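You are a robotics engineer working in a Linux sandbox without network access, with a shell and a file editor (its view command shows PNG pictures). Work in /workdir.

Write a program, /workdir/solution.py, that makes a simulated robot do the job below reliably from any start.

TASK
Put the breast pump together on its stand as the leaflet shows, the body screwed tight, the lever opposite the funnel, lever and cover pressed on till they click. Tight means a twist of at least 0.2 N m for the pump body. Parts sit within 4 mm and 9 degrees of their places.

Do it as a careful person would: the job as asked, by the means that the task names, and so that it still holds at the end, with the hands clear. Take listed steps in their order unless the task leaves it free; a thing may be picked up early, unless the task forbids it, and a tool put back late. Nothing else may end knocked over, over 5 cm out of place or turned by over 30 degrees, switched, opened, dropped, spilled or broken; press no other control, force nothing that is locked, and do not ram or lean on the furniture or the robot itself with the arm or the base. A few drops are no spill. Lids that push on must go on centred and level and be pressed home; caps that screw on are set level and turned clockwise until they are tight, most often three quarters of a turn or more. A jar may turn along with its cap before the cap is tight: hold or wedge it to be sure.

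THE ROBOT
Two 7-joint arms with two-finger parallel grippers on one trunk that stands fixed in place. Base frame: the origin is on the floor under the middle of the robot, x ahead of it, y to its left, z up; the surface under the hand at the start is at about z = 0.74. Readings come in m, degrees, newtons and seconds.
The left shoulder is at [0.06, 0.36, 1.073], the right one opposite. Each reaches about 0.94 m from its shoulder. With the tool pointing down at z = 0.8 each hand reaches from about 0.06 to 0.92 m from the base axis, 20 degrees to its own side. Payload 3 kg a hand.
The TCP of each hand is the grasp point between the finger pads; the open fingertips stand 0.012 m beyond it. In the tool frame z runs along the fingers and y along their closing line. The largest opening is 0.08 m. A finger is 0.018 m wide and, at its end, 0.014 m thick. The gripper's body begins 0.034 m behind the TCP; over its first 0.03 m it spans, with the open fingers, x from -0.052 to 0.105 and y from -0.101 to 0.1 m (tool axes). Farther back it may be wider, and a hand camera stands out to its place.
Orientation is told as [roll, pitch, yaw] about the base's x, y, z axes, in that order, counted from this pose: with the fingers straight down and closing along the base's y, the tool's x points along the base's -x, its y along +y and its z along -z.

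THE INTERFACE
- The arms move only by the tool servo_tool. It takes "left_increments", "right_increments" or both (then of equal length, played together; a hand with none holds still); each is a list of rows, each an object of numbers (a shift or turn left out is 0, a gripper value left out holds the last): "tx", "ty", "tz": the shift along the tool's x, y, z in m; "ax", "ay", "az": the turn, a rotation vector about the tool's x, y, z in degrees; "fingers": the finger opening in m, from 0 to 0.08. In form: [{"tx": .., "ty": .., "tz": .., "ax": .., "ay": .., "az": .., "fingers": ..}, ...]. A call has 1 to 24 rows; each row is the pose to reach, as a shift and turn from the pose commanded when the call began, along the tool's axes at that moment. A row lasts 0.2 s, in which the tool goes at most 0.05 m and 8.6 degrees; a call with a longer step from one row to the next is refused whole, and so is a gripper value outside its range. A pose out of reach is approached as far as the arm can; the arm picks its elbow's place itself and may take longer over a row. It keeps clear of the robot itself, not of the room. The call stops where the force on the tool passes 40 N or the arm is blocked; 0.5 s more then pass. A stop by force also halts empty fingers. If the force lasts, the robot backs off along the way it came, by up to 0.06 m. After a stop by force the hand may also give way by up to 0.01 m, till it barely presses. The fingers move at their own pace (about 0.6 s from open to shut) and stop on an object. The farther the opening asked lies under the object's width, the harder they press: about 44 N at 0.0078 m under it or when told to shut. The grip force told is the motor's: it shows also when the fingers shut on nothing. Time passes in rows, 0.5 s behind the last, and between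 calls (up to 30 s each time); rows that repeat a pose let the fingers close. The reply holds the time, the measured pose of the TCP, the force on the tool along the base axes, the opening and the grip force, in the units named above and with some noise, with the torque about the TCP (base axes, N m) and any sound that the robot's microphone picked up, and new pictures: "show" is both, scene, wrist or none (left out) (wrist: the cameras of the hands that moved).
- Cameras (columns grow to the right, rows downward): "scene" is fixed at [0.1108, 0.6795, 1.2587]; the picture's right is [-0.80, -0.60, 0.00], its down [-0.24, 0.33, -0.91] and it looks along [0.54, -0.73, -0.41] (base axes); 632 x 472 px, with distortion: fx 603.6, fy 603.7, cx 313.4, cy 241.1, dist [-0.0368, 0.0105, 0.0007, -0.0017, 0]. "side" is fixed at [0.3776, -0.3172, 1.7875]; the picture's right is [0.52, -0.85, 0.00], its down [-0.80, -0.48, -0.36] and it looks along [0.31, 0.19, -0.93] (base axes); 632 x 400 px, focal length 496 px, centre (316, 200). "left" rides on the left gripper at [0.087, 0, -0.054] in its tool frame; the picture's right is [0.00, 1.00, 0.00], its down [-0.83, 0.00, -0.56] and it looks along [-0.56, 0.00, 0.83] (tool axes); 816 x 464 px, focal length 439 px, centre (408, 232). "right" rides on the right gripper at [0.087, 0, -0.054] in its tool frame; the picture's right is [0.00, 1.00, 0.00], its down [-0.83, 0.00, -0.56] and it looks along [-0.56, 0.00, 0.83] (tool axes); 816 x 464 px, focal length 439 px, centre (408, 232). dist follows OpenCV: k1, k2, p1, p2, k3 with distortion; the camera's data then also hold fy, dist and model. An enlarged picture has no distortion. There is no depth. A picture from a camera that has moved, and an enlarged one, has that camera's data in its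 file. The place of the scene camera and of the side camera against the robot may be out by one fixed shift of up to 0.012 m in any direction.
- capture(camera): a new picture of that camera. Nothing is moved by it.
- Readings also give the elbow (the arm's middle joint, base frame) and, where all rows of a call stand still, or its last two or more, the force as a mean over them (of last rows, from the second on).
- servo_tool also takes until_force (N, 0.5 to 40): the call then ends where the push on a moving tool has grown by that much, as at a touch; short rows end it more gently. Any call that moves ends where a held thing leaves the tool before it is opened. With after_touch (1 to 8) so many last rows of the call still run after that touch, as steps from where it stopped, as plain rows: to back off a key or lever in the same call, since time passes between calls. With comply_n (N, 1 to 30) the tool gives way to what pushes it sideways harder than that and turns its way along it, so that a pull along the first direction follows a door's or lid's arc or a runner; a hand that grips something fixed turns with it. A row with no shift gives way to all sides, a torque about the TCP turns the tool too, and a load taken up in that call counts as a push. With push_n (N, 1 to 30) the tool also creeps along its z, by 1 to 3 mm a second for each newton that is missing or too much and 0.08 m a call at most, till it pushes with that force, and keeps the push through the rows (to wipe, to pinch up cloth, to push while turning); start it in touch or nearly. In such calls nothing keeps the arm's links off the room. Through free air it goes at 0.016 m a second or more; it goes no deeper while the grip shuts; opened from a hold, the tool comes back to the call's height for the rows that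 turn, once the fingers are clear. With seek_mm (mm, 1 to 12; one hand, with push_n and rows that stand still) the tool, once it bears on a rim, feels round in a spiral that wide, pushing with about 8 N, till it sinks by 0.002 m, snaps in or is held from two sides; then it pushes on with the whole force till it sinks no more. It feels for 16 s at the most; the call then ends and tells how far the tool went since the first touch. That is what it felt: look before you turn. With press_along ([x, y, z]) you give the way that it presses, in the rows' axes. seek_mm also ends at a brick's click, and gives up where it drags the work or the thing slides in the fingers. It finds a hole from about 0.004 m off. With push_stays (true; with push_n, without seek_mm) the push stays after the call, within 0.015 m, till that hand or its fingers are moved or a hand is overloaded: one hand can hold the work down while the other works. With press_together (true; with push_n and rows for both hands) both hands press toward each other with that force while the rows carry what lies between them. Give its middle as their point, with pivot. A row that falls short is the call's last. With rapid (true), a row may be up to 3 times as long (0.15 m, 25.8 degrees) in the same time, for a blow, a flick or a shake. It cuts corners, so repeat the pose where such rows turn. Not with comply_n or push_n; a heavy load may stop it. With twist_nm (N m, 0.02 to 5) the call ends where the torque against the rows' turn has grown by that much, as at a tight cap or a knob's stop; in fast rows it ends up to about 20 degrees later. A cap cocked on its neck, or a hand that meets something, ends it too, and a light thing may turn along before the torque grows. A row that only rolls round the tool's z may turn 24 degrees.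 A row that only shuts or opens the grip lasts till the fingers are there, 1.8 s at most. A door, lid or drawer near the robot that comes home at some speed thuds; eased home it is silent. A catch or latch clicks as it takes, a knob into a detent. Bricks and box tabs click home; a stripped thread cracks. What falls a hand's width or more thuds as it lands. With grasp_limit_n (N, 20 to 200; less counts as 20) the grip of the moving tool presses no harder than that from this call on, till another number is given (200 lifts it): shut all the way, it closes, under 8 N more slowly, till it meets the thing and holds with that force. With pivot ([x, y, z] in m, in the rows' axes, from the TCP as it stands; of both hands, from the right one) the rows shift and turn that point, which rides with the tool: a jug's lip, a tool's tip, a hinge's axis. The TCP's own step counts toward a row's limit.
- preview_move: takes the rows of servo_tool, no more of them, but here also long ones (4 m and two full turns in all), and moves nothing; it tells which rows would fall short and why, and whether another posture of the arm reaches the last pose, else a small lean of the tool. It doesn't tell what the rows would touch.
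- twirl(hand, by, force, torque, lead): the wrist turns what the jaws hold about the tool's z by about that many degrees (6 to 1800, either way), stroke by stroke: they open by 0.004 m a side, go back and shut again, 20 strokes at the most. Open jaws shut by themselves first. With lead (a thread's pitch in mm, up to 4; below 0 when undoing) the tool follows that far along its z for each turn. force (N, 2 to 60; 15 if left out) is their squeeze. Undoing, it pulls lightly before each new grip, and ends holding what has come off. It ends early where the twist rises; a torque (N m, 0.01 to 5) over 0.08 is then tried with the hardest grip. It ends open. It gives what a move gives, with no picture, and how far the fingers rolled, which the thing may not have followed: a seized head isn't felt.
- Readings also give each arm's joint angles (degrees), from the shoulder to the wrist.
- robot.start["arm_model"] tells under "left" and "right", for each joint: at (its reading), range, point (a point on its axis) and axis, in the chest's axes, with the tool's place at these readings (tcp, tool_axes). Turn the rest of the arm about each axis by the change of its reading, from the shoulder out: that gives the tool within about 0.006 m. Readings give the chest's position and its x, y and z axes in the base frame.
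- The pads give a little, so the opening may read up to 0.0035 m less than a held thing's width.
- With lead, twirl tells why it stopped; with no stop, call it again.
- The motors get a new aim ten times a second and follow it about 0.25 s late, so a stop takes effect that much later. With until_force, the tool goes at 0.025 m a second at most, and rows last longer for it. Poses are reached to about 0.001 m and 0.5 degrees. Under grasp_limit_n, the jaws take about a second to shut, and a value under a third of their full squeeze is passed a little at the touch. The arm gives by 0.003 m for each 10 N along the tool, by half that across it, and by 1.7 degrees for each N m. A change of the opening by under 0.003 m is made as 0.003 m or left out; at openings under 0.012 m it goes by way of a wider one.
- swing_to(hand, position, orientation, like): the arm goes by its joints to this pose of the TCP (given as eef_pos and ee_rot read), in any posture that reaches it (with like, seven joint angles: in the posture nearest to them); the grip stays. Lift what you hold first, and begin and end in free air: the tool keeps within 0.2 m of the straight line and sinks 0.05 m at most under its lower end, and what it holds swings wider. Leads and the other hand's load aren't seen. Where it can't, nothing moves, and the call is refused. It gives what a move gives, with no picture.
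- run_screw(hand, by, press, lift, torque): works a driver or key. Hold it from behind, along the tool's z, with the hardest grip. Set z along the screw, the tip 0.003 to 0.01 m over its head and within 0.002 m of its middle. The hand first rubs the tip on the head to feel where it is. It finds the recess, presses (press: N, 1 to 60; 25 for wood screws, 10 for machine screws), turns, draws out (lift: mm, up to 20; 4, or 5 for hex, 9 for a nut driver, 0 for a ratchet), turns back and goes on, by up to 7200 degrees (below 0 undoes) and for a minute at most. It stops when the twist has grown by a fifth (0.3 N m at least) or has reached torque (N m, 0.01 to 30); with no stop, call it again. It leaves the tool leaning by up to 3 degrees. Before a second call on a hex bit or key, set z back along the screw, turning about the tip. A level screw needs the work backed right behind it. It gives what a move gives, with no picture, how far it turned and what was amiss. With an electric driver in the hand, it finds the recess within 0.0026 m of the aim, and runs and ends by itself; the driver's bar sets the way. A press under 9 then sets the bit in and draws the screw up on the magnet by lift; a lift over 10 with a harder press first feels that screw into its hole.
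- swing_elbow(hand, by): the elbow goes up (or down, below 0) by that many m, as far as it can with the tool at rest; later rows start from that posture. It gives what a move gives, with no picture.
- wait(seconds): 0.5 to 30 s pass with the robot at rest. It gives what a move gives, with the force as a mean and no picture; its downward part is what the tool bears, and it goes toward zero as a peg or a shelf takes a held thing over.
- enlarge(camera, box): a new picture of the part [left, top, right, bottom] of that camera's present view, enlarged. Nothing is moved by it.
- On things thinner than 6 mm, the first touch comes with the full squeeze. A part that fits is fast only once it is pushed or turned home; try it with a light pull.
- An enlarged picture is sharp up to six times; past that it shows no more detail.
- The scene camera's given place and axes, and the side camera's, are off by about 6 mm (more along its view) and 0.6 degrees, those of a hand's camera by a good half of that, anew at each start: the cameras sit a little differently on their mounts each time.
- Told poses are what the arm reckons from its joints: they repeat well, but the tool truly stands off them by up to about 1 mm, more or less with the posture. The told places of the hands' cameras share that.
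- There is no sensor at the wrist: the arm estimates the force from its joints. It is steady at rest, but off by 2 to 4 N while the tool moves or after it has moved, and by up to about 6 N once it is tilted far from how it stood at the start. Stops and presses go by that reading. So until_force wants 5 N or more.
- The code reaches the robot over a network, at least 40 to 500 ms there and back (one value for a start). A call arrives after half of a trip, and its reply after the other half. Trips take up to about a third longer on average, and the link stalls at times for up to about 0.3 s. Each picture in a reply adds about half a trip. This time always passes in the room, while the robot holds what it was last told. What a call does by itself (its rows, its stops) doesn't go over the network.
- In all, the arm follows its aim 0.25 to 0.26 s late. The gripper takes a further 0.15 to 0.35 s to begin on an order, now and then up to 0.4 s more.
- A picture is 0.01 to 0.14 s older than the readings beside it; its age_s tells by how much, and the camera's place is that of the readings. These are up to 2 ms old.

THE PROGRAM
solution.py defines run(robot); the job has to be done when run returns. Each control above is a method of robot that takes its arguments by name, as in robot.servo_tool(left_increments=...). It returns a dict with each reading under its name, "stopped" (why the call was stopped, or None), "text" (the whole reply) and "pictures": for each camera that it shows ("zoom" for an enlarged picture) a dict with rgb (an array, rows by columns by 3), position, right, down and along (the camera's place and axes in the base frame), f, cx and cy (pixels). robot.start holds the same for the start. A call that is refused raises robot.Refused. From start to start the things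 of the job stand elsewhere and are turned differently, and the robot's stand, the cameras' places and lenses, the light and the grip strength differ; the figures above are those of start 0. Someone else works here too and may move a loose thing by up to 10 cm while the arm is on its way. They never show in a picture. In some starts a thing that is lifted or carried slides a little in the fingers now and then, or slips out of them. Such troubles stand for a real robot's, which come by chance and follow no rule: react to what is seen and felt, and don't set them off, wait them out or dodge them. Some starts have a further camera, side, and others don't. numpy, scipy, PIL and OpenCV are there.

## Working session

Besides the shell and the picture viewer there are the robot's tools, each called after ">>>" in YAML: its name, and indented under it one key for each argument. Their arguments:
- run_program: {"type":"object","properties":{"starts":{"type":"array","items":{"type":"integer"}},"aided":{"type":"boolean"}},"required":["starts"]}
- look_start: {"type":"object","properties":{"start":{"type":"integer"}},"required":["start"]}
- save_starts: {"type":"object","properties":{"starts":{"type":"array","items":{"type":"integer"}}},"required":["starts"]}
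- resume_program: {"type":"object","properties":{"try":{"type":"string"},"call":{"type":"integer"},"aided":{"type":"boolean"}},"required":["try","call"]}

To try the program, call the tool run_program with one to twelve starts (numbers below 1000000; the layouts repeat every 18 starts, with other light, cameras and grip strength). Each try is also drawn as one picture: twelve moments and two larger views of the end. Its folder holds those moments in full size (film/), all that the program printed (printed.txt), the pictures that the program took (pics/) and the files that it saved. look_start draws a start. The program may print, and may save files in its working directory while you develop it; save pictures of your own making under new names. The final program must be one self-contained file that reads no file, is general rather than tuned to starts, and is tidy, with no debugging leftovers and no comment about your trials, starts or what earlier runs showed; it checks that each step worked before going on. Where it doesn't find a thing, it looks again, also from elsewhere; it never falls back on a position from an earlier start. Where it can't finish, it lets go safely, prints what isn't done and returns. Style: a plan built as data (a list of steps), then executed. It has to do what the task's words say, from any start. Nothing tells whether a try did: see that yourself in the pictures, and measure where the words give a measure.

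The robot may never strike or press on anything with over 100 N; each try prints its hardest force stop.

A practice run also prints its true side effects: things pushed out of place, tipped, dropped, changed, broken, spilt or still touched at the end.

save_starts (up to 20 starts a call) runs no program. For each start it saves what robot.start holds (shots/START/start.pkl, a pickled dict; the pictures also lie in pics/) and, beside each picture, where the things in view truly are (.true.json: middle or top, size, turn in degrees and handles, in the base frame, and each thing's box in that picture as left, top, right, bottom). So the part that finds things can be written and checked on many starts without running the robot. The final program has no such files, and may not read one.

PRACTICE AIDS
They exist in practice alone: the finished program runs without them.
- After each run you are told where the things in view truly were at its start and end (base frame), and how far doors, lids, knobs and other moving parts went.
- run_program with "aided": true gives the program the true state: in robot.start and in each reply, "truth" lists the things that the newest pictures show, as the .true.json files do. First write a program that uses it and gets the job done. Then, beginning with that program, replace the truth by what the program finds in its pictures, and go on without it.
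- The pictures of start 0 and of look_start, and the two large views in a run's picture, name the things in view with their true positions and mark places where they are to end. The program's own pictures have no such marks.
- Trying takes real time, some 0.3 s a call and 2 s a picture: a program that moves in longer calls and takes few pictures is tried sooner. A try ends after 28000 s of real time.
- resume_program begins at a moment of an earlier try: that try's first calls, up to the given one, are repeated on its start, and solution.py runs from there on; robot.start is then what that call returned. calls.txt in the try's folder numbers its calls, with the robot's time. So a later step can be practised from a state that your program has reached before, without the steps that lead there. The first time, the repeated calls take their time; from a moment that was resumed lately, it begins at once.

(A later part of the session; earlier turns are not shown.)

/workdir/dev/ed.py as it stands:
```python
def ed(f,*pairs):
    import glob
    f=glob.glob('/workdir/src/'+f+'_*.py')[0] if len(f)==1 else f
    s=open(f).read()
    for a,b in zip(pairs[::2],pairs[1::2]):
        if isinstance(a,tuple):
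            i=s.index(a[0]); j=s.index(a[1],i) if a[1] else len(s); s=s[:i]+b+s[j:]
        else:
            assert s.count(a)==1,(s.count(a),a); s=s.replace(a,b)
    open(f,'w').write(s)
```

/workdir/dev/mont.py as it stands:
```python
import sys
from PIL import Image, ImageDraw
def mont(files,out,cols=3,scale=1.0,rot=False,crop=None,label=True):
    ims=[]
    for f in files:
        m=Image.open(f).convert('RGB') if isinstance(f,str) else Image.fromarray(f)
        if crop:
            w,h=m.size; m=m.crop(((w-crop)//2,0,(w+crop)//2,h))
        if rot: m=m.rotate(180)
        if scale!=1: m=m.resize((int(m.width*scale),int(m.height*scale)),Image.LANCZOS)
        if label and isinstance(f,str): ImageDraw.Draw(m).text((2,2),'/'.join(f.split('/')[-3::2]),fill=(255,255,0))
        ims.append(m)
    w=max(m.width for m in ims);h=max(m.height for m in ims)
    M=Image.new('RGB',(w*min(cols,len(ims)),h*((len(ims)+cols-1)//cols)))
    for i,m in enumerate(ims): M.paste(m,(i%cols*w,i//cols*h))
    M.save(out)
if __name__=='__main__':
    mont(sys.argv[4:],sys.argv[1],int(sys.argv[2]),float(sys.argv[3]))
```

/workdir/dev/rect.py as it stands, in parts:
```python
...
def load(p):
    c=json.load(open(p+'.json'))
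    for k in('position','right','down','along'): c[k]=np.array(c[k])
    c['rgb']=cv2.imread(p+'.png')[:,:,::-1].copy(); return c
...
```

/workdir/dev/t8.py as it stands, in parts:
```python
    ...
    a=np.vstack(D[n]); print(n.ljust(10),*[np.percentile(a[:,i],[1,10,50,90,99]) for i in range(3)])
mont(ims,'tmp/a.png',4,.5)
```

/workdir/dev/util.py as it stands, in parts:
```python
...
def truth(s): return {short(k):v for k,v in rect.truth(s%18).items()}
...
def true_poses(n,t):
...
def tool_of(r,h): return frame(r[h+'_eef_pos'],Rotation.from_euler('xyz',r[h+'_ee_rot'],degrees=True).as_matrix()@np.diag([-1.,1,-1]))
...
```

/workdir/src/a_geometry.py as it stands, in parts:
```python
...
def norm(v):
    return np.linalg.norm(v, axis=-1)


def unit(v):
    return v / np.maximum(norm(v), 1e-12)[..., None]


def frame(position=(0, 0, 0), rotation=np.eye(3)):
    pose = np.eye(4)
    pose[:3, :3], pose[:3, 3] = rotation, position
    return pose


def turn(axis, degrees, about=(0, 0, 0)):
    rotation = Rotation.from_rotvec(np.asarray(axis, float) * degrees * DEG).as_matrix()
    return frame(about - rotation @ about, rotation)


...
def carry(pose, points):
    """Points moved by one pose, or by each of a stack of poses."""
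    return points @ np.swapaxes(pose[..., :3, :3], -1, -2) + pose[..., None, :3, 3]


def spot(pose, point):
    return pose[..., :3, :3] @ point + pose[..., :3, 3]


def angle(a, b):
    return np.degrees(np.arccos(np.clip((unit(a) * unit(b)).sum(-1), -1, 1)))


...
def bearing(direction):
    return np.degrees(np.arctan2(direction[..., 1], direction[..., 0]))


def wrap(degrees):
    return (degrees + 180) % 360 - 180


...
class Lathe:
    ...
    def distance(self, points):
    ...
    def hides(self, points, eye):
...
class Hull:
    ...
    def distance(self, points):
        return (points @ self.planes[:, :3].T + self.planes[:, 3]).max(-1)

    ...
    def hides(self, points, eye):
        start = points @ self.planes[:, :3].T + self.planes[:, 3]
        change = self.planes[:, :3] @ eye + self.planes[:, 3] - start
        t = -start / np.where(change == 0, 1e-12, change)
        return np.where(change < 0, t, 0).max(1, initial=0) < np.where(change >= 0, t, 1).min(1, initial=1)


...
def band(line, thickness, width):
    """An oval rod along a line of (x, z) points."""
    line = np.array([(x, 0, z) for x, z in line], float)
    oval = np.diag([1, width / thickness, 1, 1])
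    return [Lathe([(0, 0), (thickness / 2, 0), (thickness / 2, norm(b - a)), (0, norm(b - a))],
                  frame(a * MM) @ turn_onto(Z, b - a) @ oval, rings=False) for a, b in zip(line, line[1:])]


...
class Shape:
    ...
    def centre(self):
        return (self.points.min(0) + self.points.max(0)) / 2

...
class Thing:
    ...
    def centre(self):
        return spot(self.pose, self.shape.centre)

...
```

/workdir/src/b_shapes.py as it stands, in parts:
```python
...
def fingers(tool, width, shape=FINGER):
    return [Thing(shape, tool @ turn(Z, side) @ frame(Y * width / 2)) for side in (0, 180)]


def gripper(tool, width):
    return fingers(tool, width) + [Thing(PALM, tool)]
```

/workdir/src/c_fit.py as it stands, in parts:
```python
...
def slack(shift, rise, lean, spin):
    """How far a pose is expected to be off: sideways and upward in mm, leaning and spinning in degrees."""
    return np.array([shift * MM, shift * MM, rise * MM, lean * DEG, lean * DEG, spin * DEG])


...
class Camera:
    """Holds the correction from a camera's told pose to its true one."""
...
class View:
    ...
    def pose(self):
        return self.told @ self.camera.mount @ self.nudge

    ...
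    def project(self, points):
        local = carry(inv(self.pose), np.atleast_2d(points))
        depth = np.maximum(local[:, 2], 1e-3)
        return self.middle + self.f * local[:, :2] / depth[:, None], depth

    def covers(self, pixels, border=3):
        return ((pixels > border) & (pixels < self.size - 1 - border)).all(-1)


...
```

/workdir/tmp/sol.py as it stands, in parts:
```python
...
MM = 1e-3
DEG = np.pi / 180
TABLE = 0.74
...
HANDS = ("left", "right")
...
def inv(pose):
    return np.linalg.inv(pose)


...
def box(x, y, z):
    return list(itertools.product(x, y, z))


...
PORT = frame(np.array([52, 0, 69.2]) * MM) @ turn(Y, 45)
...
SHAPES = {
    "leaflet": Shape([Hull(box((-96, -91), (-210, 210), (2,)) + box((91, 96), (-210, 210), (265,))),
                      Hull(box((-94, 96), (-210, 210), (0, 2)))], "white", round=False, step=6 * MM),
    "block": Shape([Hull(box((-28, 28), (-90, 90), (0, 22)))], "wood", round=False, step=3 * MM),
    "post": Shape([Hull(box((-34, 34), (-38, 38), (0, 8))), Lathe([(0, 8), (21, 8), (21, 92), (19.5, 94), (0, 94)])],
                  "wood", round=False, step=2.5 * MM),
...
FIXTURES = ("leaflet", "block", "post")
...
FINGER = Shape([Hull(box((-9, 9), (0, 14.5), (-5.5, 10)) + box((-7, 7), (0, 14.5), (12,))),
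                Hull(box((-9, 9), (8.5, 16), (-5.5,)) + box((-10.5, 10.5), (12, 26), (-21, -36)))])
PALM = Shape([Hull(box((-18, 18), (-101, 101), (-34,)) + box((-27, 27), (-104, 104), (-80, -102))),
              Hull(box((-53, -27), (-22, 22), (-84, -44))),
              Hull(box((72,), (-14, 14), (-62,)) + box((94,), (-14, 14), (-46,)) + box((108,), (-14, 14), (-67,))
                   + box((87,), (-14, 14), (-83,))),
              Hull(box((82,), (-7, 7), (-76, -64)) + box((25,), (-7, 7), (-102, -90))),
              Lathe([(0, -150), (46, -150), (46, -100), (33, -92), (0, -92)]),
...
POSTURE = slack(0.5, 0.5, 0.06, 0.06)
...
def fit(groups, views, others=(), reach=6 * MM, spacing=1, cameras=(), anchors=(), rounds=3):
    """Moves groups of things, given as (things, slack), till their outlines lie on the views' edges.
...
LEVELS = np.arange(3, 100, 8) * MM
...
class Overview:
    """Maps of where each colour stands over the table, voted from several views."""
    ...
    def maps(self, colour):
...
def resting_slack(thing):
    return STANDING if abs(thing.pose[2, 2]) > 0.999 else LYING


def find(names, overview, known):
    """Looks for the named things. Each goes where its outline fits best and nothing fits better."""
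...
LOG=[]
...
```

```bash
cd /workdir/dev; python3 - <<'E'
from ed import ed
ed('b','box((-96, -91), (-210, 210), (2,)) + box((91, 96)','box((-96, -92), (-210, 210), (3,)) + box((64, 68)')
ed('d','yes / (yes + 2 * no + 1) * self.top','np.minimum((yes - 2 * no) / (yes + 2 * no + 1), self.top)',
'def guesses(shape, rests, maps, most):','def guesses(shape, rests, maps, most):',
'len(LEVELS)) - 1','len(maps)) - 1',
'guesses(shape, rests, maps[shape.colour], min','guesses(shape, rests, maps[shape.colour][:1 if name in FIXTURES else None], min',
'(best > 0.12)','(best > 0.25)',
"score = cv2.matchTemplate(plan, (inside / inside.sum() - halo / halo.sum()).astype(np.float32), cv2.TM_CCORR)",
"score = cv2.matchTemplate(plan, (inside / inside.sum() - 0.7 * halo / halo.sum()).astype(np.float32), cv2.TM_CCORR)",
'either += (inside & bare | coloured).sum()','either += (inside & bare | coloured).sum() + 0.15 * (inside & ~bare & ~coloured).sum()',
('        taken = any(','        if merit'),'        taken = any((other.distance(thing.points) < 2 * MM).mean() > 0.1 for other in found.values())\n')
E
cd ..; cat > dev/t9.py <<'E'
from util import *
for f in sorted(glob.glob(f'runs/00[{sys.argv[1]}]_start*/survey.pkl')):
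    s=int(f.split('start')[1].split('/')[0]); out=pickle.load(open(f,'rb')); T=truth(s)
    cams={h:Camera() for h in HANDS}
    wide=[View(o['pictures'][h],cams[h],fingers(tool_of(o,h),.08),play=slack(3,3,.3,.3)) for o in out for h in HANDS if h in o['pictures']]
    t0=time.time(); ov=Overview(wide); W={};LOG.clear()
    for names in (['leaflet'],['block','post','stand'],list(SHAPES)):
        W|=find([n for n in names if n not in W],ov,list(W.values()))
        if len(W)>2:
            for v in wide: v.play=POSTURE
            fit([([t],resting_slack(t)) for n,t in W.items() if n!='leaflet'],wide,list(W.values()),reach=10*MM,spacing=2,cameras=list(cams.values()))
    print(s,round(time.time()-t0),{n:(round(norm(W[n].centre-T[n]['centre'])*1000) if n in W else None) for n in T if n not in W or norm(W[n].centre-T[n]['centre'])>.003 or abs(angle(W[n].pose[:3,2],Z)-T[n]['tilt'])>8})
    print('   ',' '.join(f"{n[:4]}{'*' if k else ':'}{m[0]*100:.0f}/{m[1]*100:.0f}" for l in LOG for n,m,k in l[1] if (sum(m)<1.5 if k else sum(m)>1.15)))
E
python3 dev/t9.py 9
```

```text
0 14 {'leaflet': 3}
    post*50/98 valv*53/95 valv:44/80 valv:37/89 funn*39/92
13 11 {}
    post*49/98 bott*59/91 valv:57/90 valv:42/94 funn*43/77
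16 11 {}
    post*46/96 bott*61/89 valv:52/89 valv:36/94 funn*43/94
2 10 {}
    valv:51/89 valv:44/93 funn*48/93
6 10 {'funnel': 3}
    post*50/98 valv:52/93 valv:46/94 body*55/93 funn*39/86
9 12 {'body': None}
    post*50/98 bott*48/91 valv*53/96 valv:51/88 valv:36/94 funn*37/89
```

```bash
cd /workdir && cat > src/e_arm.py <<'E'
# ------------------------------------------------------------------ reach and clearance

FINGERS_DOWN = np.diag([-1.0, 1.0, -1.0])
EASY = np.array([0, 0, 0, 110, 0, 55, -45.0])
FUSS = np.array([1 / 150, 0, 1 / 45, 1 / 150, 1 / 90, 1 / 90, 1 / 220])


def tool_pose(position, angles=(0, 0, 0)):
    return frame(position, Rotation.from_euler("xyz", angles, degrees=True).as_matrix() @ FINGERS_DOWN)


def tool_angles(pose):
    return Rotation.from_matrix(pose[:3, :3] @ FINGERS_DOWN).as_euler("xyz", degrees=True)


def backed(tools, distance):
    return tools @ frame(-distance * Z)


class Arm:
    """The arm's kinematics, for stacks of postures in degrees."""
    RADII = np.array([70] * 3 + [65] * 4 + [58] * 3 + [52] * 2) * MM

    def __init__(self, model, chest):
        self.at = np.array(model["at"], float)
        self.low, self.high = np.array(model["range"], float).T + [[6], [-6]]
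        self.low[3] = max(self.low[3], 40)
        self.points, self.axes = carry(chest, np.array(model["point"])), unit(np.array(model["axis"]) @ chest[:3, :3].T)
        self.tool = chest @ frame(model["tcp"], Rotation.from_matrix(np.transpose(model["tool_axes"])).as_matrix())

    def chain(self, joints):
        pose = np.tile(np.eye(4), (len(joints), 1, 1))
        points, axes = [], []
        for point, axis, change in zip(self.points, self.axes, (joints - self.at).T * DEG):
            points.append(spot(pose, point))
            axes.append(pose[:, :3, :3] @ axis)
            spin = np.zeros((4, 4))
            spin[:3] = np.c_[np.cross(np.eye(3), axis), np.cross(point, axis)]
            pose = pose @ (np.eye(4) + np.multiply.outer(np.sin(change), spin)
                           + np.multiply.outer(1 - np.cos(change), spin @ spin))
        return np.stack(points, 1), np.stack(axes, 1), pose @ self.tool

    def tools(self, joints):
        return self.chain(joints)[2]

    def spheres(self, joints):
        points, axes, tools = self.chain(joints)
        shoulder, bend, elbow, wrist = (points[:, k] for k in (0, 2, 3, 5))
        forearm = axes[:, 4] * ((elbow - wrist) * axes[:, 4]).sum(1, keepdims=True)
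        return np.stack([(shoulder + bend) / 2, bend, elbow] + [wrist + share * forearm for share in (0.8, 0.6, 0.4, 0.2)]
                        + [wrist + side * axes[:, 5] for side in (-0.05, 0, 0.05)]
                        + [spot(tools, -back * Z) for back in (0.16, 0.215)], 1)

    def solve(self, tools, near=None):
        """Postures that reach the poses, and their awkwardness: infinite for a pose out of reach."""
        joints = np.array(np.broadcast_to(EASY if near is None else near, (len(tools), 7)), float)
        if not len(tools):
            return joints, np.zeros(0)
        if near is None:
            joints[:, 0] = bearing(spot(tools, -0.2 * Z) - self.points[0]) * np.sign(self.axes[0, 2])
        for lap in range(45 if near is None else 12):
            points, axes, now = self.chain(joints)
            swing = Rotation.from_matrix(tools[:, :3, :3] @ np.swapaxes(now[:, :3, :3], 1, 2)).as_rotvec()
            miss = np.c_[(tools - now)[:, :3, 3] / 0.3, swing]
            slopes = np.concatenate([np.cross(axes, now[:, None, :3, 3] - points) / 0.3, axes], axis=2)
            wish = (EASY - joints) * FUSS ** 2 * 1200 * DEG * (near is None and lap < 38)
            wish[:, 6] = 0
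            rest = miss - np.einsum("nji,nj->ni", slopes, wish)
            pull = np.linalg.solve(np.swapaxes(slopes, 1, 2) @ slopes + 0.003 * np.eye(6), rest[..., None])
            step = (wish + (slopes @ pull)[..., 0]) / DEG
            step *= np.minimum(1, 20 / (np.abs(step).max(1, keepdims=True) + 1e-9))
            if near is None and lap < 3:
                step = np.outer((swing * axes[:, 6]).sum(1) / DEG, np.eye(7)[6])
            joints[:, :6] = np.clip(joints + step, self.low, self.high)[:, :6]
            joints[:, 6] += step[:, 6]
            if near is None:
                joints[:, 6] = EASY[6] + wrap(joints[:, 6] - EASY[6])
        spare = np.minimum(joints - self.low, self.high - joints)
        cost = (((joints - EASY) * FUSS) ** 2).sum(1) + 2 * np.exp(-np.abs(spare) / 10).sum(1)
        return joints, np.where((norm(miss) < 0.004) & (spare[:, 6] >= 0), cost, np.inf)


def finger_room(tools, widths, cloud):
    """The least distances from the fingers, and from the rest of the gripper, to a cloud of points."""
    room = np.full((2, len(tools)), 0.05)
    widths = np.broadcast_to(widths, len(tools))
    for k, back in enumerate(inv(tools)):
        local = carry(back, cloud)
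        local = local[(local[:, 2] < 0.03) & (np.abs(local[:, 1]) < 0.15)]
        if len(local):
            room[1, k] = PALM.field(local).min()
            local[:, 1] = np.abs(local[:, 1]) - widths[k] / 2
            room[0, k] = FINGER.field(local).min()
    return room


def table_room(tools, widths):
    """The heights over the table of the fingers, and of the rest of the gripper."""
    up, height = tools[:, 2, :3].copy(), tools[:, 2, 3] - TABLE
    palm = (up @ np.vstack(PALM.chunks).T).min(1)
    up[:, 1] = -np.abs(up[:, 1])
    return height + [(up @ np.vstack(FINGER.chunks).T).min(1) + up[:, 1] * widths / 2, palm]


def thinned(points, spacing):
    return points[np.unique((points / spacing).round() @ (1, 1e4, 1e8), return_index=True)[1]]


# ------------------------------------------------------------------ ways to hold the parts

AROUND = np.arange(0, 360, 15)
ANY_PITCH = np.arange(-165, 181, 15)


@dataclass
class Band:
    """A girdle by which a part can be held, in mm. Up to `seat` degrees of pitch it serves to fit the part."""
    height: float
    width: float
    seat: float = -1
    cost: float = 0
    depths: tuple = (3.5, 7)
    place: np.ndarray = field(default_factory=lambda: np.eye(4))
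    play: float = 1.5


def on_handle(x, z, lean):
    return Band(0, 8.2, place=frame(np.array([x, 0, z]) * MM) @ turn(Y, lean), depths=(3.5, 6), play=2.5)


BANDS = {
    "stand": [Band(35, 64, seat=45)],
    "bottle": [Band(88.5, 37, seat=30), Band(59, 53, seat=60, cost=0.5), Band(40, 53), Band(15, 53, cost=0.3)],
    "valve": [Band(20, 16, seat=30, depths=(7, 8.5)), Band(13, 36, cost=0.5), Band(5, 30.4, cost=0.3)],
    "body": [Band(66, 50, seat=0), Band(64, 50, cost=0.2), Band(8.5, 46.8), Band(35, 26, cost=0.2),
             Band(-10, 26.8, cost=0.6, place=PORT)],
    "diaphragm": [Band(20.5, 43, seat=15, depths=(8.5,)), Band(20, 43), Band(7, 36.4, cost=0.3)],
    "stem": [Band(34, 12, seat=45), Band(20, 12, cost=0.2), Band(1.5, 26.6, cost=1)],
    "lever": [Band(11, 51, seat=0), on_handle(-59.5, -25, 9), on_handle(-61, -40, 0), on_handle(-60.5, -52, 0)],
    "funnel": [Band(56.5, 55.8, seat=0, depths=(8.5,)), Band(52, 59.8, cost=1.2), Band(20, 25), Band(9, 19.6, cost=0.3)],
    "cushion": [Band(41, 48.8, seat=15, depths=(8.5,)), Band(41, 48.8, cost=0.5), Band(7, 13.6, cost=0.3)],
    "cover": [Band(17, 18, seat=15, depths=(5.5, 7.5)), Band(5, 62, cost=0.5)],
}


@dataclass
class Grasps:
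    """Tool poses in a part's axes. They come in runs that differ only by the turn round the band."""
    poses: np.ndarray
    widths: np.ndarray
    costs: np.ndarray
    seating: np.ndarray


def grip_pose(height, around, pitch, depth):
    return backed(frame(height * MM * Z) @ turn(Z, around) @ turn(Y, 180 + pitch), depth * MM)


def opened(width):
    return np.minimum(width + 14 * MM, 0.08)


@cache
def grasps_of(name):
    shape, spins = SHAPES[name], np.array([turn(Z, around) for around in AROUND])
    runs = []
    for band_ in BANDS[name]:
        for pitch, depth in itertools.product(ANY_PITCH, band_.depths):
            poses = band_.place @ spins @ grip_pose(band_.height, 0, pitch, depth)
            tried, width = poses[:1] if shape.round else poses, band_.width * MM
            fits = finger_room(tried, width + 2 * band_.play * MM, shape.points)[0] > 0
            for back in (0, 0.012, 0.03):
                room = finger_room(backed(tried[fits], back), opened(width), shape.points)
                fits[fits] = (room[0] > 0) & (room[1] > 4 * MM)
            cost = np.where(fits, band_.cost + 0.1 * (depth - band_.depths[0]), np.inf) + 0 * AROUND
            seating = (pitch / 20) ** 2 if abs(pitch) <= band_.seat else np.inf
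            if fits.any():
                runs.append((poses, width + 0 * AROUND, cost, seating + 0 * AROUND))
    return Grasps(*(np.concatenate(column) for column in zip(*runs)))


E
cd dev; python3 - <<'E'
from ed import ed
ed('a','import cached_property','import cache, cached_property',
'''    @cached_property
    def chunks(self):''','''    @cached_property
    def grid(self):
        cell = self.step * 0.7
        low, high = self.points.min(0) - 20 * cell, self.points.max(0) + 20 * cell
        nodes = np.stack(np.meshgrid(*(np.arange(a, b, cell) for a, b in zip(low, high)), indexing="ij"), axis=-1)
        return low, cell, np.array([self.distance(layer) for layer in nodes], np.float32)

    def field(self, points):
        """The distance, read from a table; it levels off far from the shape."""
        low, cell, distances = self.grid
        return ndimage.map_coordinates(distances, ((points - low) / cell).T, order=1, cval=19 * cell)

    @cached_property
    def chunks(self):''')
E
cd ..; cat > dev/t11.py <<'E'
from util import *
out=pickle.load(open('runs/009_start0/survey.pkl','rb'));st=out[0]
chest=frame(st['chest position'],np.transpose(st['chest axes']))
for h in HANDS:
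    A=Arm(st['arm_model'][h],chest)
    T=np.array([tool_of(o,h) for o in out[:5]]);Q=np.array([o[h+'_joint angles'] for o in out[:5]])
    print((A.tools(Q)-T)[:,:3,3]*1000); q,c=A.solve(T); print(np.c_[q,c,Q].round(1))
t0=time.time();A.solve(np.tile(T,(100,1,1)));print(time.time()-t0)
for n in BANDS:
    t0=time.time();g=grasps_of(n);ok=np.isfinite(g.costs);print(n,len(g.costs),ok.sum(),(ok&np.isfinite(g.seating)).sum(),round(time.time()-t0,2))
for s in range(18):
    st=pickle.load(open(f'shots/{s}/start.pkl','rb'));T=truth(s);print(s,st['left_eef_pos'],st['left_ee_rot'],st['right_eef_pos'],st['chest position'][2],[T[n]['centre'][:2] for n in('funnel','cushion','cover','lever') if n in T])
E
python3 dev/t11.py
```

```text
[[-0.19 -0.08  0.14]
 [-0.39  0.22 -0.53]
 [-0.07  0.01  0.06]
 [-0.1  -0.19  0.41]
 [-0.11  0.98 -0.39]]
[[  21.2    6.3    1.9  117.9   -0.2   55.8   23.2    0.1   18.1    6.3    5.1  117.9   -0.7   55.8   23.5]
 [  14.3  -34.5    1.2  139.2    1.8   79.3   14.7    0.3   15.   -34.5    0.6  139.3    1.5   79.3   15.1]
 [  11.4    7.9    1.5   97.2   12.    75.7   84.9    0.6    8.3    7.9    4.8   97.2   11.5   75.6   85.2]
 [   9.3   15.7    0.6   84.4   -1.2   89.8   -5.     0.2    2.6   15.8    8.6   84.4   -3.2   89.9   -3.6]
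 [ -11.4    5.6   -1.1   99.9   -3.7   73.5 -101.4    0.1  -15.     5.7    2.6   99.9   -4.2   73.6 -101.1]]
[[-0.2   0.04 -0.1 ]
 [-0.17 -0.31 -0.59]
 [-0.44  0.76  0.42]
 [-0.18 -0.09 -0.74]
 [-0.02 -0.56 -0.29]]
[[   0.6   -9.6    0.1  139.5    0.    50.1    0.7    0.2    0.2   -9.6    0.5  139.5    0.1   50.1    0.6]
 [  14.2  -34.8    1.2  139.4    2.    79.2   15.     0.3    6.4  -35.1    7.5  139.4    5.4   79.5   11.4]
 [  11.4    7.9    1.5   97.2   11.9   75.7   84.7    0.6   -0.1    8.1   13.9   97.2   10.1   75.5   85.9]
 [   9.2   15.8    0.6   84.2   -0.9   90.1   -5.1    0.2   -4.9   16.4   17.4   84.3   -5.2   90.2   -2.3]
 [ -11.3    5.6   -1.1  100.1   -4.    73.4 -101.4    0.1  -22.9    5.7   11.   100.1   -5.3   73.4 -100.5]]
0.07948732376098633
stand 528 528 336 0.48
bottle 2136 2136 360 0.09
valve 1320 1320 96 0.04
body 3360 1752 28 1.98
diaphragm 1968 1968 72 0.04
stem 2784 2784 336 0.05
lever 3720 1526 28 0.98
funnel 1968 1968 24 0.06
cushion 2040 2040 72 0.04
cover 1248 1248 96 0.03
0 [0.5833, 0.1373, 1.0234] [0.0, 0.0, 0.0] [0.5242, -0.3543, 1.0083] 1.0729 [[0.781, 0.315], [0.728, 0.203], [0.508, 0.128], [0.849, -0.37]]
1 [0.5717, 0.2842, 1.0418] [0.0, 0.0, 0.1] [0.6009, -0.1032, 1.0588] 1.073 [[0.529, 0.221], [0.419, 0.23], [0.75, 0.463], [0.711, -0.214]]
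2 [0.5902, 0.3463, 1.0483] [-0.1, -0.1, 0.1] [0.5879, -0.1452, 1.0238] 1.0731 [[0.42, 0.238], [0.709, 0.364], [0.774, 0.116], [0.729, -0.025]]
3 [0.5827, 0.2199, 1.0476] [0.0, 0.0, 0.0] [0.5966, -0.2511, 1.0736] 1.0729 [[0.581, 0.276], [0.555, 0.159], [0.815, 0.458], [0.759, -0.154]]
4 [0.5354, 0.2433, 1.064] [0.0, 0.0, 0.1] [0.5129, -0.1289, 1.0654] 1.0729 [[0.512, 0.175], [0.825, 0.099], [0.811, 0.413], [0.49, -0.001]]
5 [0.6316, 0.1795, 1.0448] [0.0, 0.0, 0.1] [0.5371, -0.2118, 1.0398] 1.0728 [[0.488, 0.334], [0.768, 0.123], [0.667, 0.482], [0.809, -0.235]]
6 [0.5175, 0.3547, 1.0861] [-0.1, 0.0, -0.1] [0.5868, -0.1728, 1.0035] 1.073 [[0.653, 0.539], [0.547, 0.243], [0.711, 0.433], [0.723, -0.178]]
7 [0.4832, 0.2816, 1.0819] [0.0, 0.0, 0.0] [0.5517, -0.2129, 1.0132] 1.0729 [[0.58, 0.532], [0.762, 0.284], [0.704, 0.427], [0.805, -0.165]]
8 [0.6407, 0.2348, 1.0722] [0.2, 0.1, -0.4] [0.5653, -0.2175, 1.0863] 1.073 [[0.465, 0.242], [0.768, 0.406], [0.644, 0.135], [0.754, -0.304]]
9 [0.5743, 0.2993, 1.0131] [0.0, 0.0, 0.0] [0.4979, -0.1723, 1.0831] 1.0732 [[0.791, 0.318], [0.478, 0.167], [0.745, 0.159], [0.588, -0.198]]
10 [0.5248, 0.2818, 1.0642] [0.0, 0.0, 0.0] [0.534, -0.2183, 1.034] 1.0729 [[0.751, 0.355], [0.762, 0.271], [0.417, 0.173], [0.721, -0.213]]
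11 [0.6056, 0.2431, 1.0681] [0.0, 0.0, 0.0] [0.581, -0.3007, 1.0451] 1.0731 [[0.751, 0.252], [0.565, -0.048], [0.707, 0.496], [0.853, -0.254]]
12 [0.5498, 0.3584, 1.0503] [0.0, 0.0, 0.0] [0.6322, -0.1454, 1.0305] 1.073 [[0.442, 0.347], [0.769, 0.279], [0.621, 0.495], [0.845, -0.143]]
13 [0.4669, 0.2185, 1.0289] [0.0, 0.1, 0.1] [0.5043, -0.1004, 1.077] 1.0729 [[0.816, 0.578], [0.439, 0.194], [0.759, 0.474], [0.713, -0.171]]
14 [0.5275, 0.2016, 1.0488] [0.0, 0.0, 0.1] [0.5502, -0.2265, 1.0251] 1.0731 [[0.455, 0.38], [0.412, 0.132], [0.758, 0.294], [0.881, -0.258]]
15 [0.5084, 0.1494, 1.0272] [-0.1, 0.0, 0.1] [0.4967, -0.28, 1.0898] 1.073 [[0.488, 0.101], [0.71, 0.205], [0.773, 0.335], [0.827, -0.339]]
16 [0.496, 0.1894, 1.0596] [0.0, 0.0, 0.1] [0.5579, -0.3828, 1.0154] 1.073 [[0.528, 0.09], [0.562, 0.191], [0.799, 0.095], [0.742, -0.374]]
17 [0.4788, 0.2658, 1.0138] [0.0, 0.0, 0.0] [0.5979, -0.2447, 1.0076] 1.0728 [[0.512, 0.413], [0.625, 0.231], [0.783, 0.432], [0.804, -0.127]]
```

```bash
cd /workdir && cat >> dev/util.py <<'E'
def world(s):
    T=truth(s); W={n:Thing(SHAPES[n],true_poses(n,t)[0]) for n,t in T.items()}
    if 'leaflet' not in W: W['leaflet']=Thing(SHAPES['leaflet'],frame((.97,.1,TABLE)))
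    return W
E
cat > dev/t12.py <<'E'
from util import *
g=np.mgrid[.42:.661:.01,-.16:.161:.01].reshape(2,-1).T
for s in range(18):
    W=world(s); tree=cKDTree(np.vstack([t.points[:,:2] for n,t in W.items() if n!='stand']))
    c=tree.query(g)[0]; m=np.minimum(c,.17)-2.5*((g-[.52,0])**2).sum(1); k=m.argmax(); p=W['stand'].centre[:2]
    print(s,len(W),p,round(tree.query(p)[0],3),'->',g[k],round(c[k],3))
out=pickle.load(open('runs/009_start0/survey.pkl','rb'));st=out[0]
v=View(st['pictures']['left'],Camera());off=inv(tool_of(st,'left'))@v.told
A=Arm(st['arm_model']['left'],frame(st['chest position']))
P=np.mgrid[.34:1.001:.06,-.6:.721:.06].reshape(2,-1).T;P=np.c_[P,np.full(len(P),.765)]
L=Thing(SHAPES['leaflet'],frame((.97,.08,TABLE)))
S=[(.38,.2,0,8),(.6,.2,70,10),(.72,.3,5,0),(.68,.5,-30,5),(.52,.52,-90,8)]
n=np.zeros(len(P),int)
for x,y,yaw,p in S:
  for sg in(1,-1):
    T=tool_pose((x,sg*y,1.15),(0,p,sg*yaw));v.told=T@off;px,d=v.project(P);ok=v.covers(px,25)&(d<.7)
    if sg>0:print(A.solve(T[None]))
    for t in fingers(T,.08)+[L]: ok&=~t.hides(P,v.told[:3,3])
    n+=ok
print(n.reshape(12,-1)[::-1,::-1])
E
python3 dev/t12.py
```

```text
0 13 [ 0.57 -0.15] 0.103 -> [ 0.42 -0.05] 0.167
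1 13 [0.66 0.16] 0.102 -> [ 0.42 -0.12] 0.169
2 13 [0.49 0.1 ] 0.125 -> [0.49 0.08] 0.141
3 13 [0.71 0.13] 0.108 -> [ 0.43 -0.11] 0.17
4 13 [0.7 0.1] 0.101 -> [ 0.51 -0.03] 0.051
5 13 [0.65 0.12] 0.093 -> [ 0.42 -0.01] 0.122
6 13 [0.73 0.18] 0.102 -> [ 0.46 -0.12] 0.168
7 13 [0.59 0.15] 0.12 -> [ 0.49 -0.14] 0.163
8 13 [0.48 0.05] 0.151 -> [0.48 0.01] 0.172
9 13 [ 0.73 -0.07] 0.115 -> [ 0.44 -0.05] 0.17
10 13 [0.6  0.09] 0.094 -> [0.55 0.08] 0.11
11 13 [0.74 0.1 ] 0.088 -> [0.52 0.11] 0.138
12 13 [0.68 0.14] 0.108 -> [ 0.42 -0.06] 0.089
13 13 [0.67 0.06] 0.096 -> [0.42 0.  ] 0.119
14 13 [ 0.75 -0.08] 0.118 -> [0.52 0.06] 0.066
15 13 [ 0.69 -0.05] 0.111 -> [0.6  0.01] 0.112
16 13 [ 0.76 -0.07] 0.113 -> [0.42 0.02] 0.092
17 13 [0.63 0.12] 0.091 -> [ 0.44 -0.15] 0.167
(array([[ 22.64, -31.69,   1.72, 136.55,   4.19,  82.46,  23.23]]), array([0.34]))
(array([[ 12.16,   0.86,   1.14, 105.83,  10.28,  74.73,  80.46]]), array([0.48]))
(array([[ 4.92, 19.29,  0.35, 80.91, -0.11, 79.79, 10.27]]), array([0.21]))
(array([[-10.76,  16.45,  -1.11,  84.31,  -3.04,  82.99, -41.36]]), array([0.16]))
(array([[ -15.53,  -14.52,   -0.84,  123.56,   -8.46,   68.9 , -103.43]]), array([0.15]))
[[2 2 2 2 2 2 3 2 1 0 0 0 0 2 3 4 4 3 3 2 2 2 2]
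 [2 2 2 3 2 2 4 3 0 0 0 0 0 0 3 4 4 4 4 3 3 3 2]
 [2 2 2 4 4 4 4 4 5 5 4 3 2 3 4 5 5 4 4 4 4 4 2]
 [3 3 3 4 4 5 5 6 7 5 5 6 6 6 5 5 7 6 5 5 4 4 3]
 [2 3 4 4 4 5 5 6 6 5 5 6 6 7 5 6 6 6 5 5 4 4 4]
 [0 2 4 5 5 5 5 5 5 5 5 5 4 5 5 5 5 5 5 5 5 5 4]
 [0 2 2 3 4 4 4 4 5 5 5 4 4 4 5 5 5 4 4 4 4 3 2]
 [0 1 2 3 3 4 4 4 5 5 5 4 2 3 5 5 5 4 4 4 3 3 2]
 [0 1 2 3 3 3 3 4 4 5 3 3 2 3 3 5 4 4 3 3 3 3 2]
 [0 0 1 3 3 3 3 3 3 4 3 3 2 3 3 4 3 3 3 3 3 3 1]
 [0 0 1 3 3 3 3 3 3 3 3 3 2 3 3 3 3 3 3 3 3 3 1]
 [1 1 1 3 3 3 3 3 3 2 3 3 2 3 3 2 3 3 3 3 3 3 1]]
```

```bash
cd /workdir && cat > dev/t12.py <<'E'
from util import *
g=np.mgrid[.38:.781:.01,-.26:.261:.01].reshape(2,-1).T
ims=[]
for s in range(18):
    W=world(s); tree=cKDTree(np.vstack([t.points[:,:2] for n,t in W.items() if n!='stand']))
    far=np.hypot(g[:,0]-.06,abs(g[:,1])+.36)
    c=tree.query(g)[0]; m=np.minimum(c,.15)-1.5*((g-[.55,0])**2).sum(1)-3*np.maximum(far-.74,0)-(c<.08); k=m.argmax(); p=W['stand'].centre[:2]
    print(s,p,round(tree.query(p)[0],3),'->',g[k],round(c[k],3),round(far[k],2))
    im=np.full((260,400,3),40,np.uint8);col=dict(white=(255,255,255),wood=(200,140,70),purple=(180,90,220),yellow=(240,210,0),green=(60,220,120),pink=(255,90,110))
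    px=lambda P:(np.c_[.72-P[:,1],1.06-P[:,0]]*333).astype(int)
    for n,t in W.items():
        q=px(t.points).clip(0,[399,259]); im[q[:,1],q[:,0]]=col[t.shape.colour]
    cv2.circle(im,tuple(map(int,px(g[k][None])[0])),19,(255,0,0));cv2.putText(im,str(s),(5,20),0,.6,(255,255,0));im[-1]=im[:,-1]=128;ims.append(im)
mont(ims,'tmp/a.png',4)
E
python3 dev/t12.py
```

```text
0 [ 0.57 -0.15] 0.103 -> [ 0.44 -0.04] 0.147 0.55
1 [0.66 0.16] 0.102 -> [ 0.4  -0.05] 0.151 0.53
2 [0.49 0.1 ] 0.125 -> [0.49 0.08] 0.141 0.62
3 [0.71 0.13] 0.108 -> [ 0.52 -0.13] 0.15 0.67
4 [0.7 0.1] 0.101 -> [0.62 0.12] 0.09 0.74
5 [0.65 0.12] 0.093 -> [ 0.39 -0.02] 0.147 0.5
6 [0.73 0.18] 0.102 -> [ 0.5  -0.12] 0.153 0.65
7 [0.59 0.15] 0.12 -> [ 0.5  -0.13] 0.15 0.66
8 [0.48 0.05] 0.151 -> [0.5 0. ] 0.15 0.57
9 [ 0.73 -0.07] 0.115 -> [ 0.45 -0.02] 0.151 0.54
10 [0.6  0.09] 0.094 -> [0.59 0.07] 0.115 0.68
11 [0.74 0.1 ] 0.088 -> [0.52 0.11] 0.138 0.66
12 [0.68 0.14] 0.108 -> [0.63 0.11] 0.11 0.74
13 [0.67 0.06] 0.096 -> [0.38 0.  ] 0.153 0.48
14 [ 0.75 -0.08] 0.118 -> [ 0.58 -0.15] 0.111 0.73
15 [ 0.69 -0.05] 0.111 -> [0.6  0.01] 0.112 0.65
16 [ 0.76 -0.07] 0.113 -> [0.38 0.03] 0.126 0.5
17 [0.63 0.12] 0.091 -> [ 0.44 -0.13] 0.15 0.62
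```

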